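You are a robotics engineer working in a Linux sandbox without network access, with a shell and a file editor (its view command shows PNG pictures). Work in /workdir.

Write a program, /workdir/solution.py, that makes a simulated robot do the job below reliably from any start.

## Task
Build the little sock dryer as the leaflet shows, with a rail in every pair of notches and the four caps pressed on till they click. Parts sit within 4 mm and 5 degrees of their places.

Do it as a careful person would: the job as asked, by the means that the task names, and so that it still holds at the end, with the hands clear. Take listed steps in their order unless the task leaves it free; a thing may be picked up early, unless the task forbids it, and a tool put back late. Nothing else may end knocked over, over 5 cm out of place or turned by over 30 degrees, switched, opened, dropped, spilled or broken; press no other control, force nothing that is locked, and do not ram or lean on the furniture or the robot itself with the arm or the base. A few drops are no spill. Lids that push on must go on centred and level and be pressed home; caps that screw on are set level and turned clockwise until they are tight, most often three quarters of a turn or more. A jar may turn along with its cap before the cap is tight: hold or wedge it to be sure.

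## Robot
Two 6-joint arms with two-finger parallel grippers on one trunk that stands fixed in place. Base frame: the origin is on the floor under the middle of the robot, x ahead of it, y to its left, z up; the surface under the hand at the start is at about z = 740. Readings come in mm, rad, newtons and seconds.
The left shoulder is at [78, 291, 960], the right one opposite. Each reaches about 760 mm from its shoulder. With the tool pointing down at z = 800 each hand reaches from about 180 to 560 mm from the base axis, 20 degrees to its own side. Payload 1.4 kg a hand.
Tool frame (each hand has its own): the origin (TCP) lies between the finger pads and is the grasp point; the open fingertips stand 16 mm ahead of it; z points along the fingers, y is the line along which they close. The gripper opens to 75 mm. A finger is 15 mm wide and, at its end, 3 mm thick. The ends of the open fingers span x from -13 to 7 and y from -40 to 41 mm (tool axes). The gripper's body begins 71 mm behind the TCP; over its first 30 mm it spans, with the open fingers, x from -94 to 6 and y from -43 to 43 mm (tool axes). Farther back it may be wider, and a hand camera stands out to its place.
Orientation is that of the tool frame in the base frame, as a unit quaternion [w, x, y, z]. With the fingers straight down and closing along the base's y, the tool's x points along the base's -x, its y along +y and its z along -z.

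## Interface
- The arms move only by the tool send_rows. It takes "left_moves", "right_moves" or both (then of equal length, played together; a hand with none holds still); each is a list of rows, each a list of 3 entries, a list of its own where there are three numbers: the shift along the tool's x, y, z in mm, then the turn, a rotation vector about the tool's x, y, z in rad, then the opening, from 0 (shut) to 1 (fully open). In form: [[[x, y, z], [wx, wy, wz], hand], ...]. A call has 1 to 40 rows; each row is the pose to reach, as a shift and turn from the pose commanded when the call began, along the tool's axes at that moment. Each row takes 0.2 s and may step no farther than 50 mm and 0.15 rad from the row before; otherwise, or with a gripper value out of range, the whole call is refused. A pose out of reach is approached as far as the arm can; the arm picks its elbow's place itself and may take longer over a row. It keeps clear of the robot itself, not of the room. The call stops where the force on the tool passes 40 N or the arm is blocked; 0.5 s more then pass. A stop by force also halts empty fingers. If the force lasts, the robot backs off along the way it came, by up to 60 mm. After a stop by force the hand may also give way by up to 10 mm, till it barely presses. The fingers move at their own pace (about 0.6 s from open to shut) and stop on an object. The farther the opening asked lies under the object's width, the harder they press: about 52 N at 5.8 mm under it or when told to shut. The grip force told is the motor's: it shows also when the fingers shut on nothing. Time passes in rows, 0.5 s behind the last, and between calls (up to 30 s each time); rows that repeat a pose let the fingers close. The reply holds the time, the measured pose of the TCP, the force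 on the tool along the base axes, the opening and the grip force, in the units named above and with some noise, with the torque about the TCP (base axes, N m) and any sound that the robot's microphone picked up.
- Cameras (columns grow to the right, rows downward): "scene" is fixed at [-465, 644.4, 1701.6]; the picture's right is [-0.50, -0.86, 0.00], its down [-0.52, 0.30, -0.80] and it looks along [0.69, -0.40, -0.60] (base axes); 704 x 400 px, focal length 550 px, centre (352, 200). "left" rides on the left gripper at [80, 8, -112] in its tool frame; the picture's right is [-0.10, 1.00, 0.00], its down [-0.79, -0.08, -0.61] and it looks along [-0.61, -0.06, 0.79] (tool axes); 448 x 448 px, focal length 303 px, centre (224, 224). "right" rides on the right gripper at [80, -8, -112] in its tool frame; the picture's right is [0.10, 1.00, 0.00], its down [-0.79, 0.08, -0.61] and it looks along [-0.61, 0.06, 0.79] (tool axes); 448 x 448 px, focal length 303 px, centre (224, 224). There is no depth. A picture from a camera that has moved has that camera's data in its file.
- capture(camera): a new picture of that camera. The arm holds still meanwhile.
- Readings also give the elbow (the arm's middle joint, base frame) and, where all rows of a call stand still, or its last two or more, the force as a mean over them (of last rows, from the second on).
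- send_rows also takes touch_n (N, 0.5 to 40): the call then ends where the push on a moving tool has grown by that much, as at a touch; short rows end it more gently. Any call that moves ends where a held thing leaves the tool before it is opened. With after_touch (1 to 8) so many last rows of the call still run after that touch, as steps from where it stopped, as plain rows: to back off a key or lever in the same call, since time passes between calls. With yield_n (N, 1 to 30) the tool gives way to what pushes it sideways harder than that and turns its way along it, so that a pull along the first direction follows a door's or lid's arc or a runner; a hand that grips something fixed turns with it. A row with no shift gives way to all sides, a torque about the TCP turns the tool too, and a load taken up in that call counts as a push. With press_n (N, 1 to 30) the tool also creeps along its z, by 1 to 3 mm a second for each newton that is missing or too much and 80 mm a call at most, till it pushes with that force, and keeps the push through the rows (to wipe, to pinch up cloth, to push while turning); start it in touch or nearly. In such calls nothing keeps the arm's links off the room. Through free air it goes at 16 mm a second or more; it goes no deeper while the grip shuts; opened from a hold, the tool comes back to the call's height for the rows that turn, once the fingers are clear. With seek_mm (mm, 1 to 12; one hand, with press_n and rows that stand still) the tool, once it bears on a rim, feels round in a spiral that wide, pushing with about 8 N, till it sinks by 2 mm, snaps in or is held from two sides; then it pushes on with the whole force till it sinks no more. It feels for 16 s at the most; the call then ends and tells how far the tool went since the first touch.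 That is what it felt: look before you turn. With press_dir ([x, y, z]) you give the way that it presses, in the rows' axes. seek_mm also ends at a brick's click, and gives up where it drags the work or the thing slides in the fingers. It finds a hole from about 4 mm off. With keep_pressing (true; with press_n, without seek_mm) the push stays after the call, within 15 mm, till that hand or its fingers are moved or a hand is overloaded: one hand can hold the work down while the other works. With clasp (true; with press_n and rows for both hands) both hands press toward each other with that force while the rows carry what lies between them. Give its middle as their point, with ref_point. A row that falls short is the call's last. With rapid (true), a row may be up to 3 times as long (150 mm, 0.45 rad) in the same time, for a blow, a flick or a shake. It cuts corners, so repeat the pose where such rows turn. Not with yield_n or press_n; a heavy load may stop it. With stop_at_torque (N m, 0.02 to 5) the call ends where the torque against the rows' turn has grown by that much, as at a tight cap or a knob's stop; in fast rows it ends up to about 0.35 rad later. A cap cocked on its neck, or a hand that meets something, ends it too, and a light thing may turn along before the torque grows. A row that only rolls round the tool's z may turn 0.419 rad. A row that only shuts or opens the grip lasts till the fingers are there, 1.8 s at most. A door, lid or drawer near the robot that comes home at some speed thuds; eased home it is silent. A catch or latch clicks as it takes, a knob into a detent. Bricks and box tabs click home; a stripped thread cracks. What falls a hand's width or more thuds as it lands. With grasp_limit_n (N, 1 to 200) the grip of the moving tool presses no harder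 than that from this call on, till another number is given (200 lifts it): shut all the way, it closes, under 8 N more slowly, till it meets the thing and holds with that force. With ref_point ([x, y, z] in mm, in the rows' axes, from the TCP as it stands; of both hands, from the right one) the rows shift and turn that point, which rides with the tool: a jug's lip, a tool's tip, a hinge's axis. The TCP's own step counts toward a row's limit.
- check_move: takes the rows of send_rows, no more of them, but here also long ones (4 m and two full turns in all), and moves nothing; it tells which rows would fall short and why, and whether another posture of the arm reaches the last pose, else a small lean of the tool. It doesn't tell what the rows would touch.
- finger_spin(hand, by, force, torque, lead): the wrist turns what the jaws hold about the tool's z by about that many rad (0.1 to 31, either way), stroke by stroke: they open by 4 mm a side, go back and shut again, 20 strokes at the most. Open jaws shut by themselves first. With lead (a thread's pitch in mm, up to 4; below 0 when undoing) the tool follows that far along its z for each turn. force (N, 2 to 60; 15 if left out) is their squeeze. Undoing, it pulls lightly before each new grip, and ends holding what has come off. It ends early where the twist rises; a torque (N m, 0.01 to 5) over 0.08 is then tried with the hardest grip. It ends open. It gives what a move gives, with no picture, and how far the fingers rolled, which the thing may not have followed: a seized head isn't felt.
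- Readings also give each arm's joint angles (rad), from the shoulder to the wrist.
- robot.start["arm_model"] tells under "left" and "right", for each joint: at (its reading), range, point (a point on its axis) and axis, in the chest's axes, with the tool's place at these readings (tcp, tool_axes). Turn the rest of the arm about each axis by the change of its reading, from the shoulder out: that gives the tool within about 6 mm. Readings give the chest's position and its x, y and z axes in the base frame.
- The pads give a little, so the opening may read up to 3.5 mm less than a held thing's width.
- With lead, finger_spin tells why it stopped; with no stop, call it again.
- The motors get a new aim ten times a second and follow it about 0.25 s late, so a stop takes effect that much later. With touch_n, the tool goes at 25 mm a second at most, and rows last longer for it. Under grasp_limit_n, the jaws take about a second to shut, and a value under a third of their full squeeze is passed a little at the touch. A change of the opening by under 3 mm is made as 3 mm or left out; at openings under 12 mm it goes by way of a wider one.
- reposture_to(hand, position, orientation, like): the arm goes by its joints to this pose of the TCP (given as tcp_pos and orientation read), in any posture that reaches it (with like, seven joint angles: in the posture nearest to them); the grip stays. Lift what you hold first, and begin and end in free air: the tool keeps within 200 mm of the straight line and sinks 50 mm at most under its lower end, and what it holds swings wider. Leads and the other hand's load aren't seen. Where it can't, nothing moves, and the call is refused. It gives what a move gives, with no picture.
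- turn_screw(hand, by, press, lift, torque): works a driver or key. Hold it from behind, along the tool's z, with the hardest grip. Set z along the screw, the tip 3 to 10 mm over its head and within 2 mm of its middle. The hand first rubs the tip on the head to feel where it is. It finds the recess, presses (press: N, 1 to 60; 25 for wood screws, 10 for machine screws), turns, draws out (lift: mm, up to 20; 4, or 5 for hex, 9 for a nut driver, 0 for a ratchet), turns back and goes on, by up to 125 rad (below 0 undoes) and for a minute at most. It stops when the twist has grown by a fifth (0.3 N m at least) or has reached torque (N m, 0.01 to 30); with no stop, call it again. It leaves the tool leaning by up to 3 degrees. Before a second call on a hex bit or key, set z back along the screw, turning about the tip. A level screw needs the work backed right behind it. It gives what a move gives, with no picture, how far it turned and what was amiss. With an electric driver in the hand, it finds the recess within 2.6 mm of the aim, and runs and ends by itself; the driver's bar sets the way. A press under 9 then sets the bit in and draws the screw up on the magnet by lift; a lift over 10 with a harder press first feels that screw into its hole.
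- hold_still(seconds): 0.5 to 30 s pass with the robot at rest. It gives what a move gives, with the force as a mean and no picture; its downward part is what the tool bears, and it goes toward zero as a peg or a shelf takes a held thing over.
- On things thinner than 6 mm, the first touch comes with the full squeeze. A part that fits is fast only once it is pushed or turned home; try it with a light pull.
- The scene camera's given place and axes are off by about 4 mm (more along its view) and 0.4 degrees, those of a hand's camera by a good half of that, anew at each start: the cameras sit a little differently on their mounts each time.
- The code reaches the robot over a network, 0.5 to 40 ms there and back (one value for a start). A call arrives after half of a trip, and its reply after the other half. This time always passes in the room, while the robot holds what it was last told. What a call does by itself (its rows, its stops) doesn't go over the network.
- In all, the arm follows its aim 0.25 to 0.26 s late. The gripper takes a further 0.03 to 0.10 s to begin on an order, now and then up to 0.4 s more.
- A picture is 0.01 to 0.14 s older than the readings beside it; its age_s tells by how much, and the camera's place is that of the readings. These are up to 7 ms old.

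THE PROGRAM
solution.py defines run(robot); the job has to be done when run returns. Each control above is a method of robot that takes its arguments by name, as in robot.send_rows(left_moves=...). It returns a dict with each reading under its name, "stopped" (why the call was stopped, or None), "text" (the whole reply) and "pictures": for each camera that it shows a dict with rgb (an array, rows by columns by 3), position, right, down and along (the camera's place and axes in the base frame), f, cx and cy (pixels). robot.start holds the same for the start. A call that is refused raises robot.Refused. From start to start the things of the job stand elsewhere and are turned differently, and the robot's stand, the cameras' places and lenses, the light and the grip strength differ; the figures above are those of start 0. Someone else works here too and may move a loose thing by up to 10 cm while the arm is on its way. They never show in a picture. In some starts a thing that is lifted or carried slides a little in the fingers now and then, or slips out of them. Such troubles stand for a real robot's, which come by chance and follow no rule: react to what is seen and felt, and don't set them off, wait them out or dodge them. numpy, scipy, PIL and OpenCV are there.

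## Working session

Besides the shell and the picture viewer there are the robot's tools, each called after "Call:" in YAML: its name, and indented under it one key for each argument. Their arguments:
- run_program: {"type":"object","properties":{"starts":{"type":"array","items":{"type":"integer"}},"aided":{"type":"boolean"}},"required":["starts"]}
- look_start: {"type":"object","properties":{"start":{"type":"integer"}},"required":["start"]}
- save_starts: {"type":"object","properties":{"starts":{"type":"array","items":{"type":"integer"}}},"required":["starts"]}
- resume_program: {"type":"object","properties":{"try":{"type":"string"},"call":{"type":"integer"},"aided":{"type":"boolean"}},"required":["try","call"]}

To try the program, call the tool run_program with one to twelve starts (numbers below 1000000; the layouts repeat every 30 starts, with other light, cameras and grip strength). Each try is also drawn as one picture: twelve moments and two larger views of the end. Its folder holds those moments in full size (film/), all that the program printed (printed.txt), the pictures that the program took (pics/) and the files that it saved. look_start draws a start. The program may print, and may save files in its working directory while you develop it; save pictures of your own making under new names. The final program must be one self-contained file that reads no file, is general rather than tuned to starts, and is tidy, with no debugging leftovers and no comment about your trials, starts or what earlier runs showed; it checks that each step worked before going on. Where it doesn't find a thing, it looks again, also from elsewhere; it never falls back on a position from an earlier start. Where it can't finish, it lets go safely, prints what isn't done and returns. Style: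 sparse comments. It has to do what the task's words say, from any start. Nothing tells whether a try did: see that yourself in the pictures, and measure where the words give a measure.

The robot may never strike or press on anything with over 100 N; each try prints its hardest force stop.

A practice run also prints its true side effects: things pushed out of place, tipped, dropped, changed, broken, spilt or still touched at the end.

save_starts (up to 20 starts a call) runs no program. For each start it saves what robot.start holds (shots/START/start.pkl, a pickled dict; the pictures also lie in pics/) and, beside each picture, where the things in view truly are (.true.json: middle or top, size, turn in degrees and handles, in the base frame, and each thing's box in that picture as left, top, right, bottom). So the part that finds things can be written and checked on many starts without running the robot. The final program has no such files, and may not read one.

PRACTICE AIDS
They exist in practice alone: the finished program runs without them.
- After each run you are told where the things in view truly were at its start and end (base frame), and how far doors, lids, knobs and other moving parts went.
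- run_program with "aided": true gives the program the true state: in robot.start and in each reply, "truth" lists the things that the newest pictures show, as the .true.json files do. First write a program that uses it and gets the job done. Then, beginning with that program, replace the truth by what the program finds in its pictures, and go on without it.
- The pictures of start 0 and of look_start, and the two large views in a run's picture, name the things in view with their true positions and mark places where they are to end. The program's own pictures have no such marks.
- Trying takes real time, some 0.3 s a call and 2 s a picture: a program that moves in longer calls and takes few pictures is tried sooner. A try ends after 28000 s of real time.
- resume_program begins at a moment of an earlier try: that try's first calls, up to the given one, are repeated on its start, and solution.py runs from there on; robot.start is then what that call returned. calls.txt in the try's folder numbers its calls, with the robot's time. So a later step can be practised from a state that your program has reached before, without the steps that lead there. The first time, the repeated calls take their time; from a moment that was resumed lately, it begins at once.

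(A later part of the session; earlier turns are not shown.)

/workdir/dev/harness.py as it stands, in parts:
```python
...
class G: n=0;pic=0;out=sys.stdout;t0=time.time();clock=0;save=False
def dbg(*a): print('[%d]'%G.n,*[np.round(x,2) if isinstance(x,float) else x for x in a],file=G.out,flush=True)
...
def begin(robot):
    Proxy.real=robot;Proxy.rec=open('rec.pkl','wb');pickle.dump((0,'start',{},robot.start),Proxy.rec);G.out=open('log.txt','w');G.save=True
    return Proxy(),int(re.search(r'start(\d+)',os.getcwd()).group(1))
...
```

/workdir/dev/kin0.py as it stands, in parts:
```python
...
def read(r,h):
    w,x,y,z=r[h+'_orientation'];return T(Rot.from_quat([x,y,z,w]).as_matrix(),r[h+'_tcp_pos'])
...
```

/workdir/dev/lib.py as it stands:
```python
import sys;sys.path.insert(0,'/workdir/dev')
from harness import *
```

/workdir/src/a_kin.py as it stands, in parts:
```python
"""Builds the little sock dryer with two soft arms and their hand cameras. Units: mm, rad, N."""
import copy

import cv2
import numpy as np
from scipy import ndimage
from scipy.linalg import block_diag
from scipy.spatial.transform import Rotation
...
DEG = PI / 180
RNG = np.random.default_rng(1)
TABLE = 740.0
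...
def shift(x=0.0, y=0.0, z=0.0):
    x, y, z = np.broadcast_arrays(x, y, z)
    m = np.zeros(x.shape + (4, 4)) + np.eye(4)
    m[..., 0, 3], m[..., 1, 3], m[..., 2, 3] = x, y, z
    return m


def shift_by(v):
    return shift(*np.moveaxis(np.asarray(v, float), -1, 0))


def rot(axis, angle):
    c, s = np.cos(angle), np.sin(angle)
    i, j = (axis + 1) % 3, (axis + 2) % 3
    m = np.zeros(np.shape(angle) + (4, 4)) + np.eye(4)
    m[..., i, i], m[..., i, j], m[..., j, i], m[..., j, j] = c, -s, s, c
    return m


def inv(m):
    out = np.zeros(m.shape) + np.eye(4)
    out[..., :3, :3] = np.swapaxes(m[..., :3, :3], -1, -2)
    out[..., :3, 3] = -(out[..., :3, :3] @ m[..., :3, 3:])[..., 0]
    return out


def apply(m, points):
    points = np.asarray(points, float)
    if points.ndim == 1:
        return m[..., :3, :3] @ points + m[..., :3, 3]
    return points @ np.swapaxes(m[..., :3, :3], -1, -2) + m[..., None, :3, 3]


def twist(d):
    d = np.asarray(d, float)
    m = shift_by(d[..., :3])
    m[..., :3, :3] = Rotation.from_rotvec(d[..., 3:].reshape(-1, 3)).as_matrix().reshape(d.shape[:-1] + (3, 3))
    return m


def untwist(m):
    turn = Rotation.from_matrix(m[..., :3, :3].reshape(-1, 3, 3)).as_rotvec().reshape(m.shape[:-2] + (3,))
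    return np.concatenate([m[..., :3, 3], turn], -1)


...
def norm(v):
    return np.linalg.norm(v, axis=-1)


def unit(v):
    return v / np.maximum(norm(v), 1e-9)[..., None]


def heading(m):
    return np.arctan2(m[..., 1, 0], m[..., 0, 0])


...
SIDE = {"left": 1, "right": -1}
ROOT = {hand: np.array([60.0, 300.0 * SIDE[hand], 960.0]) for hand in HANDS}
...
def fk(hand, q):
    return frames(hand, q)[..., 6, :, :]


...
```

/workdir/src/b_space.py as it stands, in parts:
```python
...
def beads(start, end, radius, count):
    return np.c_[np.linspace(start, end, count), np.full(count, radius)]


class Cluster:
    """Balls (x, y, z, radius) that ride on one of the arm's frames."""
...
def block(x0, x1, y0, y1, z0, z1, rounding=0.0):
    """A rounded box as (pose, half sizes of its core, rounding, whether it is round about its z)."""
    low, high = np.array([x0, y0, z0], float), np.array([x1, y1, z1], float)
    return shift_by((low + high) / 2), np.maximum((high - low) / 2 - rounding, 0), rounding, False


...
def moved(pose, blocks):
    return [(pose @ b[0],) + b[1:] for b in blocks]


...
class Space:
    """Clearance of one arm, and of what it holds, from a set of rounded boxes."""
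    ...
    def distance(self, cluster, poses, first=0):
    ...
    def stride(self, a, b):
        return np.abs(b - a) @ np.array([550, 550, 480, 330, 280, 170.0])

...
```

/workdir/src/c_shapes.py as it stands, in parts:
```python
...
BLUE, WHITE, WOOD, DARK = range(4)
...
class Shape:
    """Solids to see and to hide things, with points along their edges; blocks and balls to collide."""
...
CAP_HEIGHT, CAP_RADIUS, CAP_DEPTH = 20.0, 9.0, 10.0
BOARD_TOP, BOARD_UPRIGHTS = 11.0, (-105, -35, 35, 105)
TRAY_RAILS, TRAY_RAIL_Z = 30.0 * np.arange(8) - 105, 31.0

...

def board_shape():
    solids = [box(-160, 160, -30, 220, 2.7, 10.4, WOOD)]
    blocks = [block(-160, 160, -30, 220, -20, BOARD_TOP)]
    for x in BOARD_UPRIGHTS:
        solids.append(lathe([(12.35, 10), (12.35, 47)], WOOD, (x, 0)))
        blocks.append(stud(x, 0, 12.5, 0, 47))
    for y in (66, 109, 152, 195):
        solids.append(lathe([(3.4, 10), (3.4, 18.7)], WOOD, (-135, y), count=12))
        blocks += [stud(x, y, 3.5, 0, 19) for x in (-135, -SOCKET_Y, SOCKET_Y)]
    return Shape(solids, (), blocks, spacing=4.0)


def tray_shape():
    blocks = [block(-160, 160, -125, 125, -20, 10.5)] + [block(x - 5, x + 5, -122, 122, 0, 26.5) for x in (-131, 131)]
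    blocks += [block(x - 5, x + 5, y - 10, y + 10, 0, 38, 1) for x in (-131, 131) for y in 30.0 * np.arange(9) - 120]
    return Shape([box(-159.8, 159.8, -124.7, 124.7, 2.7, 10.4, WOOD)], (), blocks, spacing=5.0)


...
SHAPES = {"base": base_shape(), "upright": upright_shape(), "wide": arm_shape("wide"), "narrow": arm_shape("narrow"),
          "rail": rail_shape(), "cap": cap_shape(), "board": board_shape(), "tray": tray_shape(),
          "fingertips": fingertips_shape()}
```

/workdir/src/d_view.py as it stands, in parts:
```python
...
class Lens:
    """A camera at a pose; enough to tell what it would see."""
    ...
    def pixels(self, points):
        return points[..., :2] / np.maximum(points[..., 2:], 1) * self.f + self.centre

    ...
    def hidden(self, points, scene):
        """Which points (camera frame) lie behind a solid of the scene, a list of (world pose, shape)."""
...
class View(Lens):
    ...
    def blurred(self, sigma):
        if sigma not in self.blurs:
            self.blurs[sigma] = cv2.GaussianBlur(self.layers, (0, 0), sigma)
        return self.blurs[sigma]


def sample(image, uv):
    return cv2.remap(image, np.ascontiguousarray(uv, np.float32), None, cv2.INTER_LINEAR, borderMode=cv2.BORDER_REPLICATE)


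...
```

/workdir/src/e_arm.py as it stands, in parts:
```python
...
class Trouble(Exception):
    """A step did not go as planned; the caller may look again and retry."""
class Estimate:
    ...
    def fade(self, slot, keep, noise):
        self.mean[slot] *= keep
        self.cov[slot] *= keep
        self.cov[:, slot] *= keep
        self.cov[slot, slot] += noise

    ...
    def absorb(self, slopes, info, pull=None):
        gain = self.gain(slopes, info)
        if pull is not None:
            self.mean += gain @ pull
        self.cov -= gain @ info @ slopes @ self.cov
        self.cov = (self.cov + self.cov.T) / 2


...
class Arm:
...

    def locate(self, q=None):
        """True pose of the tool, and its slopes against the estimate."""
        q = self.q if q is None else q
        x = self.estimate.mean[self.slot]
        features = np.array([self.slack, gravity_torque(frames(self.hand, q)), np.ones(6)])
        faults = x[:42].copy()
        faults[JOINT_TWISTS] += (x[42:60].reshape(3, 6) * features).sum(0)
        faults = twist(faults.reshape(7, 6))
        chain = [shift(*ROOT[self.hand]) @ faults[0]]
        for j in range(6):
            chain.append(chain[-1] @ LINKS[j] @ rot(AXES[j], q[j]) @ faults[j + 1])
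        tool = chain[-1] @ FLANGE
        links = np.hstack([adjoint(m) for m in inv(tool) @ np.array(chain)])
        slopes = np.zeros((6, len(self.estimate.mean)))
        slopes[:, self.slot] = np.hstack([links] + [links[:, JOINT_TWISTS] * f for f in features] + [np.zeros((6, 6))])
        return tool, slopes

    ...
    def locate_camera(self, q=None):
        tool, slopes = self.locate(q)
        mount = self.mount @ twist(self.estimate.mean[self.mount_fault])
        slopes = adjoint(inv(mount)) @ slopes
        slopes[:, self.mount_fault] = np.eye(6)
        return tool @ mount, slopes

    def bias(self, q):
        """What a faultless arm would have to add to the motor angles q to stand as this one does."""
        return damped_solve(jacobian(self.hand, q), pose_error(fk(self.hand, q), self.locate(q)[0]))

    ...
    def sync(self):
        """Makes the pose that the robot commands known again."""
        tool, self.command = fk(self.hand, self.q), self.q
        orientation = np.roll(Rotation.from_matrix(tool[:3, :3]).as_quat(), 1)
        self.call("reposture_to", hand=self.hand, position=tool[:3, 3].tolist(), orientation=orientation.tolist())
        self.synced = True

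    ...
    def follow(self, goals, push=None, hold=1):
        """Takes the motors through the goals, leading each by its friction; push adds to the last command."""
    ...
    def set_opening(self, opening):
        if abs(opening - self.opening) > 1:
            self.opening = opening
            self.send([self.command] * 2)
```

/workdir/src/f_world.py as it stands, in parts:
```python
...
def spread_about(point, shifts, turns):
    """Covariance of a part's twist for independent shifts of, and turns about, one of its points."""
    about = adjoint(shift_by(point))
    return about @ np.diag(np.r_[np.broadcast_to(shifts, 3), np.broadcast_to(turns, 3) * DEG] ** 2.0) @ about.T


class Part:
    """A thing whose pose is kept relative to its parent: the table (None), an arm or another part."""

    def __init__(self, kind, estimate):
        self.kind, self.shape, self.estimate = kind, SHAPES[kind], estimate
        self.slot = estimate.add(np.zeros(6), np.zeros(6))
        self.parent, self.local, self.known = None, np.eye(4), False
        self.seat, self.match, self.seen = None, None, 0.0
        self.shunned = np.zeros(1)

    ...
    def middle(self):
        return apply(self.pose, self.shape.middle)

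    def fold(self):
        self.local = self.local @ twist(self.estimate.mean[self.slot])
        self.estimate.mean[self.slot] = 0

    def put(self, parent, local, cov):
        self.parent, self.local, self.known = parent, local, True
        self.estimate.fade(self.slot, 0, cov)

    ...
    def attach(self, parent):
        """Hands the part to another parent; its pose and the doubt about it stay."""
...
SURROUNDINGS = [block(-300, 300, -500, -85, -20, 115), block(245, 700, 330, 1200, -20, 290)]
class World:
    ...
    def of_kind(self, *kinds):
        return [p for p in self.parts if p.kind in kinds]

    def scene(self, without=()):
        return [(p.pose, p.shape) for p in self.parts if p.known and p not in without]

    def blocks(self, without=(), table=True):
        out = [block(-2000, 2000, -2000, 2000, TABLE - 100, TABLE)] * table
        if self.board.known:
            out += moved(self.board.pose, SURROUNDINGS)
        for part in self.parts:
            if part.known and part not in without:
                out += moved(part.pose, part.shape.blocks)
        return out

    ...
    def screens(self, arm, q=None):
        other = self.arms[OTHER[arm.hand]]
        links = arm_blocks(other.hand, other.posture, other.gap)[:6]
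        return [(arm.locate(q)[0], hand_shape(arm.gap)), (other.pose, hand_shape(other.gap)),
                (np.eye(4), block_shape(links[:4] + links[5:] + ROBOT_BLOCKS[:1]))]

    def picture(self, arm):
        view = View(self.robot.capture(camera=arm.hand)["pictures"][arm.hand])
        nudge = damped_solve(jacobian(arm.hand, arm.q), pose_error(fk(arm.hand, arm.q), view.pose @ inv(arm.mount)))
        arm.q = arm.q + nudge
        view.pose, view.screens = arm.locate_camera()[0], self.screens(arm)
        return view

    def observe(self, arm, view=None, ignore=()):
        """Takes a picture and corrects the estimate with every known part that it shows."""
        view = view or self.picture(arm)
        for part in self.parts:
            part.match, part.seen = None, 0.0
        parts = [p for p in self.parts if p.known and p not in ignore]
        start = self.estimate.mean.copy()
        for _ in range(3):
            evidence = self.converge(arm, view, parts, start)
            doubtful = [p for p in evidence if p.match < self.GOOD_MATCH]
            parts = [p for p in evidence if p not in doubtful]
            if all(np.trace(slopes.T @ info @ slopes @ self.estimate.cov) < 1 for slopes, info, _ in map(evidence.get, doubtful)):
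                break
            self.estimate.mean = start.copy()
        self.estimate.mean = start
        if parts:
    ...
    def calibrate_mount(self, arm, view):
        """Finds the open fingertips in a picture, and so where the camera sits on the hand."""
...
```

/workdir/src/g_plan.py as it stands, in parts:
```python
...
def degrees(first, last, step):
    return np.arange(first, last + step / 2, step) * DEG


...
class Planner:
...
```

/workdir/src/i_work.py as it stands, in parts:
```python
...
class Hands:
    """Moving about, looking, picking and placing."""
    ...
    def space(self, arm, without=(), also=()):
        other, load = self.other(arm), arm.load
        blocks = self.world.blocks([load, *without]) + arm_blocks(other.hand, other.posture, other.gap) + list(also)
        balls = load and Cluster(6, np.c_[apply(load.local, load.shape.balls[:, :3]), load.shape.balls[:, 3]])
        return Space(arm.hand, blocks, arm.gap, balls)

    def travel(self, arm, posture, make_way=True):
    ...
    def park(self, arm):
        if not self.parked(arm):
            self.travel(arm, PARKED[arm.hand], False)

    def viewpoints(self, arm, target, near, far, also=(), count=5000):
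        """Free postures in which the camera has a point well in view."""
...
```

View /workdir/start0/pics/000_scene.png

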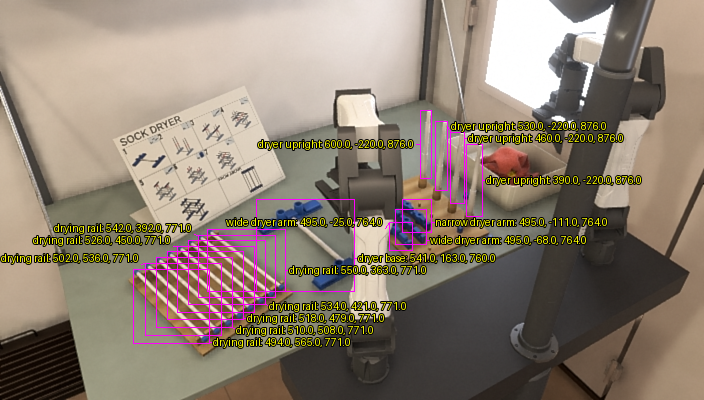

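```bash
cd /workdir && python - <<'E'
import re
def sub(f,a,b,n=1):
    s=open(f).read();assert a in s,(f,a);open(f,'w').write(s.replace(a,b) if n==0 else s.replace(a,b,n))
# shapes: beads along the plates' borders
sub('src/c_shapes.py','''def board_shape():''','''def border(x0, x1, y0, y1):
    corners = [(x0 + 6, y0 + 6, 10), (x1 - 6, y0 + 6, 10), (x1 - 6, y1 - 6, 10), (x0 + 6, y1 - 6, 10)]
    return np.vstack([beads(a, b, 6, 11)[1:-1] for a, b in zip(corners, corners[1:] + corners[:1])])


def board_shape():''')
sub('src/c_shapes.py','return Shape(solids, (), blocks, spacing=4.0)','return Shape(solids, (), blocks, border(-160, 160, -30, 220), 4.0)')
sub('src/c_shapes.py','(), blocks, spacing=5.0)','(), blocks, border(-160, 160, -125, 125), 5.0)')
sub('src/c_shapes.py','''BOARD_TOP, BOARD_UPRIGHTS = 11.0, (-105, -35, 35, 105)
''','''BOARD_TOP, BOARD_UPRIGHTS, BOARD_ARMS = 11.0, (-105, -35, 35, 105), {"wide": (152, 195), "narrow": (66, 109)}
''')
sub('src/e_arm.py','''    def locate(self, q=None):
        """True pose of the tool, and its slopes against the estimate."""''','''    def locate(self, q=None):
        """True pose of the tool, and its slopes against the estimate."""''')
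E
cat > src/h_find.py <<'E'
# ---------------------------------------------------------------- finding things in pictures

STOCKED = {"base": [], "board": [("upright", shift(x, 0, BOARD_TOP)) for x in BOARD_UPRIGHTS],
           "tray": [("rail", shift(0, y, TRAY_RAIL_Z)) for y in TRAY_RAILS]}
HALO = {"base": 14, "board": 12, "tray": 12, "upright": 8, "rail": 7, "wide": 15, "narrow": 15, "cap": 9}


class Probes:
    """Pairs of points, in and beside a resting thing, that should differ in colour."""

    def __init__(self, kind, rest):
        self.kind, self.rest = kind, rest
        around, pairs = rot(2, degrees(0, 315, 45))[:, :3, 0], []
        for name, pose in [(kind, rest)] + STOCKED.get(kind, []):
            shape = SHAPES[name]
            depths = [(shape.balls[:, :3] @ s.normals.T - s.offsets).max(1) for s in shape.solids]
            colours = np.array([s.colour for s in shape.solids])[np.argmin(depths, 0)]
            inside = np.repeat(apply(pose, shape.balls[:, :3]), len(around), 0)
            outside = inside + ((shape.balls[:, 3, None, None] + HALO[name]) * around).reshape(-1, 3)
            apart = Space("left", moved(pose, shape.blocks)).distance(Cluster(6, [0, 0, 0, 0]), shift_by(outside), len(ROBOT_BLOCKS))
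            pairs.append(np.c_[inside, outside, np.repeat(colours, len(around))][apart > HALO[name] - 2.5])
        pairs = np.vstack(pairs)
        pairs = np.vstack([RNG.permutation(pairs[pairs[:, 6] == colour])[:40] for colour in (BLUE, WHITE, WOOD)])
        self.inside, self.outside, self.colour = pairs[:, :3], pairs[:, 3:6], pairs[:, 6].astype(int)
        self.main = np.bincount(self.colour, np.where(self.colour == WHITE, 0.1, 1)).argmax()
        self.centre = apply(rest, SHAPES[kind].middle)


PROBES = {kind: [Probes(kind, rest) for rest in RESTS.get(kind, [np.eye(4)])] for kind in HALO}


class Clues:
    """The colours of a view, where it shows the table and none of the known things."""

    def __init__(self, view, scene):
        self.view = view
        v, u = np.mgrid[0.5:view.rgb.shape[0]:2, 0.5:view.rgb.shape[1]:2]
        points = self.ground(np.c_[u.ravel(), v.ravel()], TABLE)
        seen = apply(inv(view.pose), points)
        free = (seen[:, 2] > 30) & (norm(points[:, :2] - (400, 100)) < 800)
        free[free] = ~view.hidden(seen[free], scene)
        free = cv2.resize(free.reshape(u.shape).astype(np.float32), view.rgb.shape[1::-1])
        self.free = cv2.erode(free, np.ones((5, 5)), borderValue=0)
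        self.images = {blur: np.dstack([view.blurred(blur)[..., :3], self.free]) for blur in (0.8, 1.5, 2.5)}

    def ground(self, uv, height):
        rays = np.c_[(uv - self.view.centre) / self.view.f, np.ones(len(uv))] @ self.view.pose[:3, :3].T
        eye = self.view.pose[:3, 3]
        return eye + rays * ((height - eye[2]) / np.minimum(rays[:, 2], -0.01))[:, None]

    def marks(self, colour):
        """Pixels that stand out in a colour."""
        layer = self.view.blurred(0.8)[..., colour]
        return np.argwhere((layer > 0.5) & (layer - self.view.blurred(6)[..., colour] > 0.2) & (self.free > 0.5))[:, ::-1]

    def likeness(self, probes, places, blur):
        places, pair = inv(self.view.pose) @ places, np.arange(len(probes.colour))
        a, b = (sample(self.images[blur], self.view.pixels(apply(places, p))) for p in (probes.inside, probes.outside))
        own, beside = a[:, pair, probes.colour], b[:, pair, probes.colour]
        return (a[..., 3] * (np.clip(own - beside, -0.3, 1) * b[..., 3] - 0.4 * np.clip(0.7 - own, 0, 1))).mean(1)


def hunt(probes, clues, allowed, count=5000):
    """The likeliest pose of a resting thing among the clues, and how well it stands out."""
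    seeds = []
    for clue in clues:
        marks = clue.marks(probes.main)
        if len(marks):
            anchors = RNG.choice(probes.inside[probes.colour == probes.main], 4 * len(marks))
            points = clue.ground(np.tile(marks, (4, 1)), TABLE + anchors[:, 2])
            seeds.append(np.c_[points, anchors][allowed(points)])
    if not sum(map(len, seeds)):
        return None, 0.0
    seeds = RNG.choice(np.vstack(seeds), count)
    places = shift_by(seeds[:, :3]) @ rot(2, RNG.uniform(-PI, PI, count)) @ shift_by(-seeds[:, 3:])
    size, loose = max(SHAPES[probes.kind].size, 40), probes.kind not in STOCKED
    for spread, blur in ((14, 2.5), (9, 2.5), (6, 2.5), (4, 1.5), (2.5, 1.5), (1.5, 0.8), (0, 0.8)):
        scores = sum(clue.likeness(probes, places, blur) for clue in clues)
        tops = apply(places, probes.inside)[..., 2] - TABLE - probes.inside[:, 2]
        scores -= 0.02 * np.maximum(-tops.min(1), 0) + 0.002 * np.abs(tops).max(1) + ~allowed(apply(places, probes.centre))
        best = np.argsort(-scores)[:int(3 * spread) + 1]
        places, score = places[best], scores[best[0]]
        steps = RNG.normal(size=(1200, 6)) * spread * np.array([1, 1, 0.4 * loose, 0, 0.4 * loose / size, 1 / size])
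        steps[:len(places)] = 0
        places = np.resize(places, (1200, 4, 4)) @ shift_by(probes.centre) @ twist(steps) @ shift_by(-probes.centre)
    return places[0] @ probes.rest, score
E
ls runs; python - <<'E'
exec(open('/workdir/dev/lib.py').read())
for k,v in PROBES.items(): print(k,[(len(p.colour),p.main) for p in v])
for q in ([0,-.3,.25,-.08,0,0],[0,-.25,.0,-.08,0,0],[0,-.2,-.05,-.08,0,0]):
    T=fk('right',np.array(q));C=T@shift(80,-8,-112);t=-sum(q[1:4]);h=C[2,3]-740
    print(T[:3,3],C[:3,3],[round(C[0,3]+h*np.tan(t+a*DEG)) for a in(1.2,20,37.7)])
E
```

```text
004_start2
005_start0
006_start0
006_start2
006_start3
007_start0
008_start0
008_start30
008_start60
009_start0
009_start3
010_start0
010_start3
011_start0
011_start2
base [(60, np.int64(0))]
board [(76, np.int64(2))]
tray [(112, np.int64(0))]
upright [(40, np.int64(1))]
rail [(54, np.int64(0))]
wide [(40, np.int64(0)), (40, np.int64(0)), (40, np.int64(0))]
narrow [(40, np.int64(0)), (40, np.int64(0)), (40, np.int64(0))]
cap [(16, np.int64(0)), (8, np.int64(0)), (16, np.int64(0))]
[ 231.2 -300.  1040.4] [ 137.4 -308.  1141.1] [198, 346, 541]
[ 273.5 -300.  1092.9] [ 161.5 -308.  1173. ] [320, 511, 818]
[ 286.3 -300.  1095.9] [ 174.4 -308.  1175.9] [334, 526, 836]
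```

```bash
cd /workdir && cat >> src/h_find.py <<'E'


def table_edge(clues, sample_at, across):
    """How near to the robot the table is seen to come."""
    xs = np.arange(150.0, 500, 5)
    points = np.stack(np.broadcast_arrays(xs[:, None], np.linspace(*across, 60), TABLE), -1)
    votes = np.zeros((2, len(xs)))
    for clue in clues:
        logs = np.log(cv2.GaussianBlur(clue.view.rgb.astype(np.float32), (0, 0), 1.5) + 8)
        image = np.dstack([logs - logs.mean(2, keepdims=True), clue.free])
        own, all_over = (sample(image, clue.view.pixels(apply(inv(clue.view.pose), p))) for p in (sample_at[None], points))
        own = own[own[..., 3] > 0.9]
        if len(own) > 8:
            seen = all_over[..., 3] > 0.9
            votes += (seen & (norm(all_over[..., :3] - np.median(own[:, :3], 0)) < 0.07)).sum(1), seen.sum(1)
    dbg("edge", np.round(votes[0] / (votes[1] + 1), 1)[::2])
    off = np.flatnonzero(votes[0] < 0.6 * votes[1] + 3)
    return xs[off[off < np.argmax(votes[0])].max(initial=0)] + 8
E
cat > src/j_search.py <<'E'
# ---------------------------------------------------------------- looking for things

def overviews(hand):
    """High postures from which a hand's camera sees its side of the table."""
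    far, near = (-0.22, -0.02, -0.08), (-0.3, 0.25, -0.08)
    return [np.array([yaw * SIDE[hand], *pitches, 0, 0]) for yaw, pitches in ((0.2, far), (0.1, near), (-0.55, near), (-0.5, far))]


class Finder:
    def __init__(self, hands):
        self.hands, self.world = hands, hands.world

    def clues(self, views):
        world = self.world
        return [Clues(view, world.scene([world.board, world.tray])) for view in views]

    def tour(self, stray):
        views = []
        for arm in self.world.arms.values():
            for posture in overviews(arm.hand):
                self.hands.travel(arm, posture + stray * RNG.uniform(-1, 1, 6) * (0.3, 0, 0, 0, 0.1, 0.5))
                views.append(self.world.picture(arm))
            self.hands.park(arm)
        return views

    def survey(self):
        """Finds the base, the board and the tray, learns the arms' faults from them, and then finds the small parts."""
        world, views = self.world, []
        for attempt in range(3):
            views += self.tour(attempt > 0)
            for part in (world.tray, world.board, world.base):
                if not part.known:
                    self.anchor(part, views)
            if world.base.known and world.board.known and world.tray.known:
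                break
        else:
            raise Trouble("the base, the board or the tray was not found")
        for view in views:
            world.review(view)
        for kind, rows in BOARD_ARMS.items():
            for part, y in zip(world.of_kind(kind), rows):
                part.put(world.board, shift(0, y, BOARD_TOP), spread_about((0, 0, 0), (1, 1, 0.3), (0.1, 0.1, 0.5)))
        stock = [p for p in world.parts if p.known and p.parent is not None]
        for part in stock:
            _, share, length = fit(part.shape, part.pose, spread_about(part.shape.middle, 1, 0.3), views, world.scene([part]), 100)
            dbg("stock", part.kind, share, length)
            part.known = part.sure = share > 0.4
        around = apply(world.base.pose, np.c_[np.linspace(-80, 80, 20), np.resize([-45, 45], 20), np.zeros(20)])
        clues = [Clues(view, world.scene()) for view in views]
        world.front_edge = table_edge(clues, around, (world.board.middle[1], world.tray.middle[1]))
        self.recognise(views, ["wide", "narrow", "upright", "rail"], self.allowed())
        self.recognise(views, ["cap"], self.allowed())

    def anchor(self, part, views):
        """Puts a large flat thing, and what it is stocked with, where one of the views shows it best."""
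        world = self.world
        found = [hunt(PROBES[part.kind][0], [Clues(view, world.scene([part]))], lambda p: p[:, 0] > 200, 3000) for view in views]
        dbg("anchor", part.kind, np.array([score for _, score in found]) * 100)
        for k in np.argsort([-score for _, score in found])[:2]:
            view, (pose, score) = views[k], found[k]
            if score < 0.15:
                return
            stock = [world.of_kind(kind)[i] for i, (kind, _) in enumerate(STOCKED[part.kind])]
            for piece, (kind, local) in zip(stock, STOCKED[part.kind]):
                spread = spread_about((0, 0, 15), 0.3, 0.4) if kind == "upright" else spread_about((0, 0, 0), (2, 0.5, 0.5), 0.1)
                piece.put(part, local, spread)
            with view.arm.as_at(view):
                part.put(view.arm, inv(view.arm.locate_camera()[0] @ inv(view.arm.mount)) @ pose, spread_about(part.shape.middle, 5, 1.5))
                part.local = inv(view.arm.pose) @ view.arm.locate_camera()[0] @ inv(view.pose) @ pose
                world.observe(view.arm, view, [p for p in world.parts if p is not part and p.parent is not part])
                part.attach(None)
                if (part.match or 0) > 0.45 and part.pose[2, 2] > np.cos(8 * DEG):
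                    return world.lay_flat(part)
            for piece in stock + [part]:
                piece.known = False

    def allowed(self, centre=None, radius=None):
        def test(points):
            local = apply(inv(self.world.board.pose), points)
            inside = np.any([(np.abs(local - pose[:3, 3]) < half)[:, :2].all(1) for pose, half, _, _ in SURROUNDINGS], 0)
            return ~inside & (points[:, 0] > 165) & (centre is None or norm(points[:, :2] - centre[:2]) < radius)
        return test

    def recognise(self, views, kinds, allowed):
        """Explains what is unknown in the views by the parts that are missing; returns those found."""
        world, found = self.world, []
        while missing := {p.kind: p for p in world.of_kind(*kinds) if not p.known}:
            clues, guesses = self.clues(views), []
            for kind, part in missing.items():
                hunts = [hunt(probes, clues, allowed) for probes in PROBES[kind]]
                for pose, score in hunts:
                    if score > max(0.3, 0.6 * max(s for _, s in hunts)):
                        pose, share, length = fit(part.shape, pose, loose_spread(part.shape, 0.4), views, world.scene(), 300)
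                        dbg("guess", kind, "score", score, "share", share, "len %d" % length, apply(pose, part.shape.middle), pose[2, :3], "yaw %.0f" % (heading(pose) / DEG))
                        guesses.append((share ** 2 * length, share, part, pose))
            _, share, part, pose = max(guesses, key=lambda g: g[0] * (g[1] > 0.5), default=(0, 0, None, None))
            if share <= 0.5:
                break
            part.put(None, pose, loose_spread(part.shape))
            part.sure = False
            found.append(part)
        return found

    def close_views(self, target, size, count):
        """Pictures of a place from near by and from different sides."""
        hands, views, taken = self.hands, [], [np.array([0, 0, -1.0])]
        arms = sorted(self.world.arms.values(), key=lambda arm: norm(ROOT[arm.hand] - target))
        for arm in arms:
            postures = hands.viewpoints(arm, target, 130 + 1.3 * size, 200 + 1.3 * size)
            rays = unit((fk(arm.hand, postures) @ arm.mount)[:, :3, 3] - target)
            clear = np.array([not Lens(fk(arm.hand, q) @ arm.mount, arm.f, arm.centre).hidden(
                apply(inv(fk(arm.hand, q) @ arm.mount), target[None]), self.world.scene(self.world.of_kind("board", "tray")))[0] for q in postures[:40]], bool)
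            postures, rays = postures[:40], rays[:40]
            for _ in range(4):
                if len(views) == count or not len(postures):
                    break
                apart = np.minimum(np.arccos(np.clip(rays @ np.transpose(taken), -1, 1)).min(1), 0.9)
                k = np.argmax(apart + clear - np.abs(rays[:, 2] - 0.75) - hands.space(arm).stride(arm.posture, postures) / 5000)
                taken.append(rays[k])
                try:
                    arm.set_opening(75.0)
                    hands.travel(arm, postures[k])
                    views.append(self.world.observe(arm))
                except Trouble:
                    continue
        return views
E
python - <<'E'
def sub(f,a,b,n=1):
    s=open(f).read();assert a in s,(f,a);open(f,'w').write(s.replace(a,b) if n==0 else s.replace(a,b,n))
sub('src/j_search.py','''                part.put(view.arm, inv(view.arm.locate_camera()[0] @ inv(view.arm.mount)) @ pose, spread_about(part.shape.middle, 5, 1.5))
                part.local = inv(view.arm.pose) @ view.arm.locate_camera()[0] @ inv(view.pose) @ pose
''','''                camera = inv(view.arm.pose) @ view.arm.locate_camera()[0]
                part.put(view.arm, camera @ inv(view.pose) @ pose, spread_about(part.shape.middle, 5, 1.5))
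''')
sub('src/a_kin.py','import copy\n','import copy\nfrom contextlib import contextmanager\n')
sub('src/a_kin.py','from scipy import ndimage\n','')
sub('src/e_arm.py','''    def bias(self, q):''','''    @contextmanager
    def as_at(self, view):
        """Lets the estimate think that the arm still stands as it did for an earlier view."""
        def switch(state):
            self.q, self.slack, self.gap = state
            self.estimate.fade(self.leftover, 0, 0.002 ** 2 * np.eye(6))
        now = self.q, self.slack, self.gap
        switch(view.state)
        yield
        switch(now)

    def bias(self, q):''')
sub('src/f_world.py','''        view.pose, view.screens = arm.locate_camera()[0], self.screens(arm)
        return view

    def observe''','''        view.pose, view.screens = arm.locate_camera()[0], self.screens(arm)
        view.arm, view.state = arm, (arm.q, arm.slack, arm.gap)
        return view

    def review(self, view):
        with view.arm.as_at(view):
            self.observe(view.arm, view)

    def lay_flat(self, part):
        """Uses the knowledge that a part stands on the table."""
        for slack in (2.0, 0.4, 0.05):
            pose, slopes = part.locate()
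            error = untwist(inv(pose) @ shift(*pose[:2, 3], TABLE) @ rot(2, heading(pose)))[2:5]
            info = np.diag([1, 300, 300]) ** 2 / slack ** 2
            self.estimate.absorb(slopes[2:5], info, info @ error)
            part.fold()

    def observe''')
sub('src/f_world.py','''self.seat, self.match, self.seen = None, None, 0.0''','''self.seat, self.match, self.seen, self.sure = None, None, 0.0, False''')
sub('src/f_world.py','''class Part:''','''def loose_spread(shape, scale=1.0):
    return spread_about(shape.middle, 4 * scale, np.array([8, 1, 1] if shape.size > 50 else [12, 12, 0.1]).clip(2.5) * scale)


class Part:''')
sub('src/f_world.py','''        if self.board.known:
            out += moved(self.board.pose, SURROUNDINGS)
''','''        out += moved(self.board.pose, SURROUNDINGS) if self.board.known else [block(330, 2000, -2000, 2000, TABLE, 1005)]
''')
E
cat > solution.py <<'E'
exec(open('/workdir/dev/lib.py').read())
def run(robot):
    robot,n=begin(robot)
    try:
        W=World(robot);H=Hands(W);P=Planner(W);F=Finder(H)
        for a in W.arms.values():
            v=View(robot.start['pictures'][a.hand]);W.calibrate_mount(a,v);a.sync();a.follow(np.linspace(a.q,a.q-[0,.25,0,0,0,0],5)[1:]);H.park(a)
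        views=F.tour(False)
    except Exception: traceback.print_exc(file=G.out);traceback.print_exc()
E
python dev/fake.py 0; cat /tmp/start0/log.txt
```

```text
[0] mount left 0.77 [-0.6 -0.5  1.2]
[2] travel left 2 clear 40
[3] mount right 0.75 [0.8 1.1 1.9]
[5] travel right 2 clear 40
[6] travel left 2 clear 40
[8] travel left 2 clear 40
[10] travel left 2 clear 40
[12] travel left 2 clear 40
[14] travel left 2 clear 40
[15] travel right 2 clear 40
[17] travel right 2 clear 40
[19] travel right 2 clear 40
[21] travel right 2 clear 40
[23] travel right 2 clear 40
```

Call:
run_program:
  starts: [0,5,8,12,15,17,25,22]

```text
start 0: the program ran to its end; ended at 39 s after 24 calls; force stops 0; side effects: none; picture: runs/012_start0/film.png
truly, at the start (base frame, mm): dryer base middle [541.0, 163.0, 760.0], turned 9.0 degrees; drying rail middle [494.0, 565.0, 771.0], turned 16.0 degrees; drying rail middle [502.0, 536.0, 771.0], turned 16.0 degrees; drying rail middle [510.0, 508.0, 771.0], turned 16.0 degrees; drying rail middle [518.0, 479.0, 771.0], turned 16.0 degrees; drying rail middle [526.0, 450.0, 771.0], turned 16.0 degrees; drying rail middle [534.0, 421.0, 771.0], turned 16.0 degrees; drying rail middle [542.0, 392.0, 771.0], turned 16.0 degrees; drying rail middle [550.0, 363.0, 771.0], turned 16.0 degrees; dryer upright middle [390.0, -220.0, 876.0], turned -90.0 degrees; dryer upright middle [460.0, -220.0, 876.0], turned -90.0 degrees; dryer upright middle [530.0, -220.0, 876.0], turned -90.0 degrees; dryer upright middle [600.0, -220.0, 876.0], turned -90.0 degrees; wide dryer arm middle [495.0, -25.0, 764.0], turned 0.0 degrees; wide dryer arm middle [495.0, -68.0, 764.0], turned 0.0 degrees; narrow dryer arm middle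 [495.0, -111.0, 764.0], turned 0.0 degrees
truly, at the end (base frame, mm): dryer base middle [541.0, 163.0, 760.0], turned 9.0 degrees; drying rail middle [494.0, 565.0, 771.0], turned 16.0 degrees; drying rail middle [502.0, 536.0, 771.0], turned 16.0 degrees; drying rail middle [510.0, 508.0, 771.0], turned 16.0 degrees; drying rail middle [518.0, 479.0, 771.0], turned 16.0 degrees; drying rail middle [526.0, 450.0, 771.0], turned 16.0 degrees; drying rail middle [534.0, 421.0, 771.0], turned 16.0 degrees; drying rail middle [542.0, 392.0, 771.0], turned 16.0 degrees; drying rail middle [550.0, 363.0, 771.0], turned 16.0 degrees; dryer upright middle [390.0, -220.0, 876.0], turned -90.0 degrees; dryer upright middle [460.0, -220.0, 876.0], turned -90.0 degrees; dryer upright middle [530.0, -220.0, 876.0], turned -90.0 degrees; dryer upright middle [600.0, -220.0, 876.0], turned -90.0 degrees; wide dryer arm middle [495.0, -25.0, 764.0], turned 0.0 degrees; wide dryer arm middle [495.0, -68.0, 764.0], turned 0.0 degrees; narrow dryer arm middle [495.0, -111.0, 764.0], turned 0.0 degrees

start 5: the program ran to its end; ended at 39 s after 24 calls; force stops 0; side effects: none; picture: runs/012_start5/film.png
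truly, at the start (base frame, mm): dryer base middle [598.0, 38.0, 760.0], turned 2.0 degrees; drying rail middle [493.0, 446.0, 771.0], turned 14.0 degrees; drying rail middle [500.0, 417.0, 771.0], turned 14.0 degrees; drying rail middle [507.0, 387.0, 771.0], turned 14.0 degrees; drying rail middle [514.0, 358.0, 771.0], turned 14.0 degrees; drying rail middle [521.0, 329.0, 771.0], turned 14.0 degrees; drying rail middle [528.0, 300.0, 771.0], turned 14.0 degrees; drying rail middle [535.0, 271.0, 771.0], turned 14.0 degrees; drying rail middle [542.0, 242.0, 771.0], turned 14.0 degrees; dryer upright middle [440.0, -370.0, 876.0], turned -90.0 degrees; dryer upright middle [510.0, -370.0, 876.0], turned -90.0 degrees; dryer upright middle [580.0, -370.0, 876.0], turned -90.0 degrees; dryer upright middle [650.0, -370.0, 876.0], turned -90.0 degrees; wide dryer arm middle [697.0, -137.0, 762.0], turned 21.0 degrees; wide dryer arm middle [545.0, -218.0, 764.0], turned 0.0 degrees; narrow dryer arm middle [545.0, -261.0, 764.0], turned 0.0 degrees
truly, at the end (base frame, mm): dryer base middle [598.0, 38.0, 760.0], turned 2.0 degrees; drying rail middle [493.0, 446.0, 771.0], turned 14.0 degrees; drying rail middle [500.0, 417.0, 771.0], turned 14.0 degrees; drying rail middle [507.0, 387.0, 771.0], turned 14.0 degrees; drying rail middle [514.0, 358.0, 771.0], turned 14.0 degrees; drying rail middle [521.0, 329.0, 771.0], turned 14.0 degrees; drying rail middle [528.0, 300.0, 771.0], turned 14.0 degrees; drying rail middle [535.0, 271.0, 771.0], turned 14.0 degrees; drying rail middle [542.0, 242.0, 771.0], turned 14.0 degrees; dryer upright middle [440.0, -370.0, 876.0], turned -90.0 degrees; dryer upright middle [510.0, -370.0, 876.0], turned -90.0 degrees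; dryer upright middle [580.0, -370.0, 876.0], turned -90.0 degrees; dryer upright middle [650.0, -370.0, 876.0], turned -90.0 degrees; wide dryer arm middle [697.0, -137.0, 762.0], turned 21.0 degrees; wide dryer arm middle [545.0, -218.0, 764.0], turned 0.0 degrees; narrow dryer arm middle [545.0, -261.0, 764.0], turned 0.0 degrees

start 8: the program ran to its end; ended at 43 s after 24 calls; force stops 0; side effects: none; picture: runs/012_start8/film.png
truly, at the start (base frame, mm): dryer base middle [486.0, 63.0, 760.0], turned -78.0 degrees; drying rail middle [431.0, 546.0, 771.0], turned 3.0 degrees; drying rail middle [432.0, 517.0, 771.0], turned 3.0 degrees; drying rail middle [434.0, 487.0, 771.0], turned 3.0 degrees; drying rail middle [435.0, 457.0, 771.0], turned 3.0 degrees; drying rail middle [437.0, 427.0, 771.0], turned 3.0 degrees; drying rail middle [438.0, 397.0, 771.0], turned 3.0 degrees; drying rail middle [440.0, 367.0, 771.0], turned 3.0 degrees; drying rail middle [442.0, 337.0, 771.0], turned 3.0 degrees; dryer upright middle [342.0, -365.0, 876.0], turned -91.0 degrees; dryer upright middle [412.0, -367.0, 876.0], turned -91.0 degrees; dryer upright middle [482.0, -368.0, 876.0], turned -91.0 degrees; dryer upright middle [552.0, -370.0, 876.0], turned -91.0 degrees; wide dryer arm middle [451.0, -172.0, 764.0], turned -1.0 degrees; wide dryer arm middle [632.0, -341.0, 752.0], turned -92.0 degrees; narrow dryer arm middle [450.0, -258.0, 764.0], turned -1.0 degrees
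truly, at the end (base frame, mm): dryer base middle [486.0, 63.0, 760.0], turned -78.0 degrees; drying rail middle [431.0, 546.0, 771.0], turned 3.0 degrees; drying rail middle [432.0, 517.0, 771.0], turned 3.0 degrees; drying rail middle [434.0, 487.0, 771.0], turned 3.0 degrees; drying rail middle [435.0, 457.0, 771.0], turned 3.0 degrees; drying rail middle [437.0, 427.0, 771.0], turned 3.0 degrees; drying rail middle [438.0, 397.0, 771.0], turned 3.0 degrees; drying rail middle [440.0, 367.0, 771.0], turned 3.0 degrees; drying rail middle [442.0, 337.0, 771.0], turned 3.0 degrees; dryer upright middle [342.0, -365.0, 876.0], turned -91.0 degrees; dryer upright middle [412.0, -367.0, 876.0], turned -91.0 degrees; dryer upright middle [482.0, -368.0, 876.0], turned -91.0 degrees; dryer upright middle [552.0, -370.0, 876.0], turned -91.0 degrees; wide dryer arm middle [451.0, -172.0, 764.0], turned -1.0 degrees; wide dryer arm middle [632.0, -341.0, 752.0], turned -92.0 degrees; narrow dryer arm middle [450.0, -258.0, 764.0], turned -1.0 degrees

start 12: the program ran to its end; ended at 41 s after 24 calls; force stops 0; side effects: none; picture: runs/012_start12/film.png
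truly, at the start (base frame, mm): dryer base middle [534.0, 86.0, 760.0], turned 90.0 degrees; drying rail middle [560.0, 552.0, 771.0], turned -10.0 degrees; drying rail middle [554.0, 523.0, 771.0], turned -10.0 degrees; drying rail middle [549.0, 493.0, 771.0], turned -10.0 degrees; drying rail middle [544.0, 464.0, 771.0], turned -10.0 degrees; drying rail middle [538.0, 434.0, 771.0], turned -10.0 degrees; drying rail middle [533.0, 405.0, 771.0], turned -10.0 degrees; drying rail middle [528.0, 375.0, 771.0], turned -10.0 degrees; drying rail middle [522.0, 346.0, 771.0], turned -10.0 degrees; dryer upright middle [390.0, -320.0, 876.0], turned -90.0 degrees; dryer upright middle [460.0, -320.0, 876.0], turned -90.0 degrees; dryer upright middle [530.0, -320.0, 876.0], turned -90.0 degrees; dryer upright middle [600.0, -320.0, 876.0], turned -90.0 degrees; wide dryer arm middle [495.0, -125.0, 764.0], turned 0.0 degrees; wide dryer arm middle [495.0, -168.0, 764.0], turned 0.0 degrees; narrow dryer arm middle [495.0, -211.0, 764.0], turned 0.0 degrees
truly, at the end (base frame, mm): dryer base middle [534.0, 86.0, 760.0], turned 90.0 degrees; drying rail middle [560.0, 552.0, 771.0], turned -10.0 degrees; drying rail middle [554.0, 523.0, 771.0], turned -10.0 degrees; drying rail middle [549.0, 493.0, 771.0], turned -10.0 degrees; drying rail middle [544.0, 464.0, 771.0], turned -10.0 degrees; drying rail middle [538.0, 434.0, 771.0], turned -10.0 degrees; drying rail middle [533.0, 405.0, 771.0], turned -10.0 degrees; drying rail middle [528.0, 375.0, 771.0], turned -10.0 degrees; drying rail middle [522.0, 346.0, 771.0], turned -10.0 degrees; dryer upright middle [390.0, -320.0, 876.0], turned -90.0 degrees; dryer upright middle [460.0, -320.0, 876.0], turned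 -90.0 degrees; dryer upright middle [530.0, -320.0, 876.0], turned -90.0 degrees; dryer upright middle [600.0, -320.0, 876.0], turned -90.0 degrees; wide dryer arm middle [495.0, -125.0, 764.0], turned 0.0 degrees; wide dryer arm middle [495.0, -168.0, 764.0], turned 0.0 degrees; narrow dryer arm middle [495.0, -211.0, 764.0], turned 0.0 degrees

start 15: the program ran to its end; ended at 41 s after 24 calls; force stops 0; side effects: none; picture: runs/012_start15/film.png
truly, at the start (base frame, mm): dryer base middle [546.0, 12.0, 760.0], turned -100.0 degrees; drying rail middle [524.0, 505.0, 771.0], turned -2.0 degrees; drying rail middle [524.0, 475.0, 771.0], turned -2.0 degrees; drying rail middle [523.0, 445.0, 771.0], turned -2.0 degrees; drying rail middle [522.0, 415.0, 771.0], turned -2.0 degrees; drying rail middle [521.0, 385.0, 771.0], turned -2.0 degrees; drying rail middle [520.0, 355.0, 771.0], turned -2.0 degrees; drying rail middle [520.0, 325.0, 771.0], turned -2.0 degrees; drying rail middle [519.0, 295.0, 771.0], turned -2.0 degrees; dryer upright middle [409.0, -428.0, 876.0], turned -85.0 degrees; dryer upright middle [478.0, -422.0, 876.0], turned -85.0 degrees; dryer upright middle [548.0, -416.0, 876.0], turned -85.0 degrees; dryer upright middle [618.0, -410.0, 876.0], turned -85.0 degrees; wide dryer arm middle [496.0, -225.0, 764.0], turned 5.0 degrees; wide dryer arm middle [500.0, -267.0, 764.0], turned 5.0 degrees; narrow dryer arm middle [504.0, -310.0, 764.0], turned 5.0 degrees
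truly, at the end (base frame, mm): dryer base middle [546.0, 12.0, 760.0], turned -100.0 degrees; drying rail middle [524.0, 505.0, 771.0], turned -2.0 degrees; drying rail middle [524.0, 475.0, 771.0], turned -2.0 degrees; drying rail middle [523.0, 445.0, 771.0], turned -2.0 degrees; drying rail middle [522.0, 415.0, 771.0], turned -2.0 degrees; drying rail middle [521.0, 385.0, 771.0], turned -2.0 degrees; drying rail middle [520.0, 355.0, 771.0], turned -2.0 degrees; drying rail middle [520.0, 325.0, 771.0], turned -2.0 degrees; drying rail middle [519.0, 295.0, 771.0], turned -2.0 degrees; dryer upright middle [409.0, -428.0, 876.0], turned -85.0 degrees; dryer upright middle [478.0, -422.0, 876.0], turned -85.0 degrees; dryer upright middle [548.0, -416.0, 876.0], turned -85.0 degrees; dryer upright middle [618.0, -410.0, 876.0], turned -85.0 degrees; wide dryer arm middle [496.0, -225.0, 764.0], turned 5.0 degrees; wide dryer arm middle [500.0, -267.0, 764.0], turned 5.0 degrees; narrow dryer arm middle [504.0, -310.0, 764.0], turned 5.0 degrees

start 17: the program ran to its end; ended at 40 s after 24 calls; force stops 0; side effects: none; picture: runs/012_start17/film.png
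truly, at the start (base frame, mm): dryer base middle [478.0, 196.0, 760.0], turned -88.0 degrees; drying rail middle [447.0, 655.0, 771.0], turned -9.0 degrees; drying rail middle [442.0, 625.0, 771.0], turned -9.0 degrees; drying rail middle [437.0, 596.0, 771.0], turned -9.0 degrees; drying rail middle [433.0, 566.0, 771.0], turned -9.0 degrees; drying rail middle [428.0, 537.0, 771.0], turned -9.0 degrees; drying rail middle [423.0, 507.0, 771.0], turned -9.0 degrees; drying rail middle [418.0, 477.0, 771.0], turned -9.0 degrees; drying rail middle [414.0, 448.0, 771.0], turned -9.0 degrees; dryer upright middle [340.0, -220.0, 876.0], turned -90.0 degrees; dryer upright middle [410.0, -220.0, 876.0], turned -90.0 degrees; dryer upright middle [480.0, -220.0, 876.0], turned -90.0 degrees; dryer upright middle [550.0, -220.0, 876.0], turned -90.0 degrees; wide dryer arm middle [445.0, -25.0, 764.0], turned 0.0 degrees; wide dryer arm middle [445.0, -68.0, 764.0], turned 0.0 degrees; narrow dryer arm middle [629.0, -55.0, 752.0], turned 88.0 degrees
truly, at the end (base frame, mm): dryer base middle [478.0, 196.0, 760.0], turned -88.0 degrees; drying rail middle [447.0, 655.0, 771.0], turned -9.0 degrees; drying rail middle [442.0, 625.0, 771.0], turned -9.0 degrees; drying rail middle [437.0, 596.0, 771.0], turned -9.0 degrees; drying rail middle [433.0, 566.0, 771.0], turned -9.0 degrees; drying rail middle [428.0, 537.0, 771.0], turned -9.0 degrees; drying rail middle [423.0, 507.0, 771.0], turned -9.0 degrees; drying rail middle [418.0, 477.0, 771.0], turned -9.0 degrees; drying rail middle [414.0, 448.0, 771.0], turned -9.0 degrees; dryer upright middle [340.0, -220.0, 876.0], turned -90.0 degrees; dryer upright middle [410.0, -220.0, 876.0], turned -90.0 degrees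; dryer upright middle [480.0, -220.0, 876.0], turned -90.0 degrees; dryer upright middle [550.0, -220.0, 876.0], turned -90.0 degrees; wide dryer arm middle [445.0, -25.0, 764.0], turned 0.0 degrees; wide dryer arm middle [445.0, -68.0, 764.0], turned 0.0 degrees; narrow dryer arm middle [629.0, -55.0, 752.0], turned 88.0 degrees

start 25: the program ran to its end; ended at 42 s after 24 calls; force stops 0; side effects: none; picture: runs/012_start25/film.png
truly, at the start (base frame, mm): dryer base middle [485.0, 57.0, 760.0], turned 104.0 degrees; drying rail middle [498.0, 505.0, 771.0], turned -8.0 degrees; drying rail middle [493.0, 475.0, 771.0], turned -8.0 degrees; drying rail middle [489.0, 445.0, 771.0], turned -8.0 degrees; drying rail middle [485.0, 416.0, 771.0], turned -8.0 degrees; drying rail middle [480.0, 386.0, 771.0], turned -8.0 degrees; drying rail middle [476.0, 356.0, 771.0], turned -8.0 degrees; drying rail middle [472.0, 327.0, 771.0], turned -8.0 degrees; drying rail middle [467.0, 297.0, 771.0], turned -8.0 degrees; dryer upright middle [340.0, -370.0, 876.0], turned -90.0 degrees; dryer upright middle [410.0, -370.0, 876.0], turned -90.0 degrees; dryer upright middle [480.0, -370.0, 876.0], turned -90.0 degrees; dryer upright middle [550.0, -370.0, 876.0], turned -90.0 degrees; wide dryer arm middle [445.0, -175.0, 764.0], turned 0.0 degrees; wide dryer arm middle [445.0, -218.0, 764.0], turned 0.0 degrees; narrow dryer arm middle [630.0, -355.0, 752.0], turned -83.0 degrees
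truly, at the end (base frame, mm): dryer base middle [485.0, 57.0, 760.0], turned 104.0 degrees; drying rail middle [498.0, 505.0, 771.0], turned -8.0 degrees; drying rail middle [493.0, 475.0, 771.0], turned -8.0 degrees; drying rail middle [489.0, 445.0, 771.0], turned -8.0 degrees; drying rail middle [485.0, 416.0, 771.0], turned -8.0 degrees; drying rail middle [480.0, 386.0, 771.0], turned -8.0 degrees; drying rail middle [476.0, 356.0, 771.0], turned -8.0 degrees; drying rail middle [472.0, 327.0, 771.0], turned -8.0 degrees; drying rail middle [467.0, 297.0, 771.0], turned -8.0 degrees; dryer upright middle [340.0, -370.0, 876.0], turned -90.0 degrees; dryer upright middle [410.0, -370.0, 876.0], turned -90.0 degrees; dryer upright middle [480.0, -370.0, 876.0], turned -90.0 degrees; dryer upright middle [550.0, -370.0, 876.0], turned -90.0 degrees; wide dryer arm middle [445.0, -175.0, 764.0], turned 0.0 degrees; wide dryer arm middle [445.0, -218.0, 764.0], turned 0.0 degrees; narrow dryer arm middle [630.0, -355.0, 752.0], turned -83.0 degrees

start 22: the program ran to its end; ended at 40 s after 24 calls; force stops 0; side effects: none; picture: runs/012_start22/film.png
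truly, at the start (base frame, mm): dryer base middle [560.0, 105.0, 760.0], turned -75.0 degrees; drying rail middle [486.0, 615.0, 771.0], turned 6.0 degrees; drying rail middle [489.0, 585.0, 771.0], turned 6.0 degrees; drying rail middle [492.0, 556.0, 771.0], turned 6.0 degrees; drying rail middle [495.0, 526.0, 771.0], turned 6.0 degrees; drying rail middle [498.0, 496.0, 771.0], turned 6.0 degrees; drying rail middle [501.0, 466.0, 771.0], turned 6.0 degrees; drying rail middle [504.0, 436.0, 771.0], turned 6.0 degrees; drying rail middle [507.0, 406.0, 771.0], turned 6.0 degrees; dryer upright middle [390.0, -320.0, 876.0], turned -90.0 degrees; dryer upright middle [460.0, -320.0, 876.0], turned -90.0 degrees; dryer upright middle [530.0, -320.0, 876.0], turned -90.0 degrees; dryer upright middle [600.0, -320.0, 876.0], turned -90.0 degrees; wide dryer arm middle [495.0, -125.0, 764.0], turned 0.0 degrees; wide dryer arm middle [495.0, -168.0, 764.0], turned 0.0 degrees; narrow dryer arm middle [495.0, -211.0, 764.0], turned 0.0 degrees
truly, at the end (base frame, mm): dryer base middle [560.0, 105.0, 760.0], turned -75.0 degrees; drying rail middle [486.0, 615.0, 771.0], turned 6.0 degrees; drying rail middle [489.0, 585.0, 771.0], turned 6.0 degrees; drying rail middle [492.0, 556.0, 771.0], turned 6.0 degrees; drying rail middle [495.0, 526.0, 771.0], turned 6.0 degrees; drying rail middle [498.0, 496.0, 771.0], turned 6.0 degrees; drying rail middle [501.0, 466.0, 771.0], turned 6.0 degrees; drying rail middle [504.0, 436.0, 771.0], turned 6.0 degrees; drying rail middle [507.0, 406.0, 771.0], turned 6.0 degrees; dryer upright middle [390.0, -320.0, 876.0], turned -90.0 degrees; dryer upright middle [460.0, -320.0, 876.0], turned -90.0 degrees; dryer upright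 middle [530.0, -320.0, 876.0], turned -90.0 degrees; dryer upright middle [600.0, -320.0, 876.0], turned -90.0 degrees; wide dryer arm middle [495.0, -125.0, 764.0], turned 0.0 degrees; wide dryer arm middle [495.0, -168.0, 764.0], turned 0.0 degrees; narrow dryer arm middle [495.0, -211.0, 764.0], turned 0.0 degrees
```

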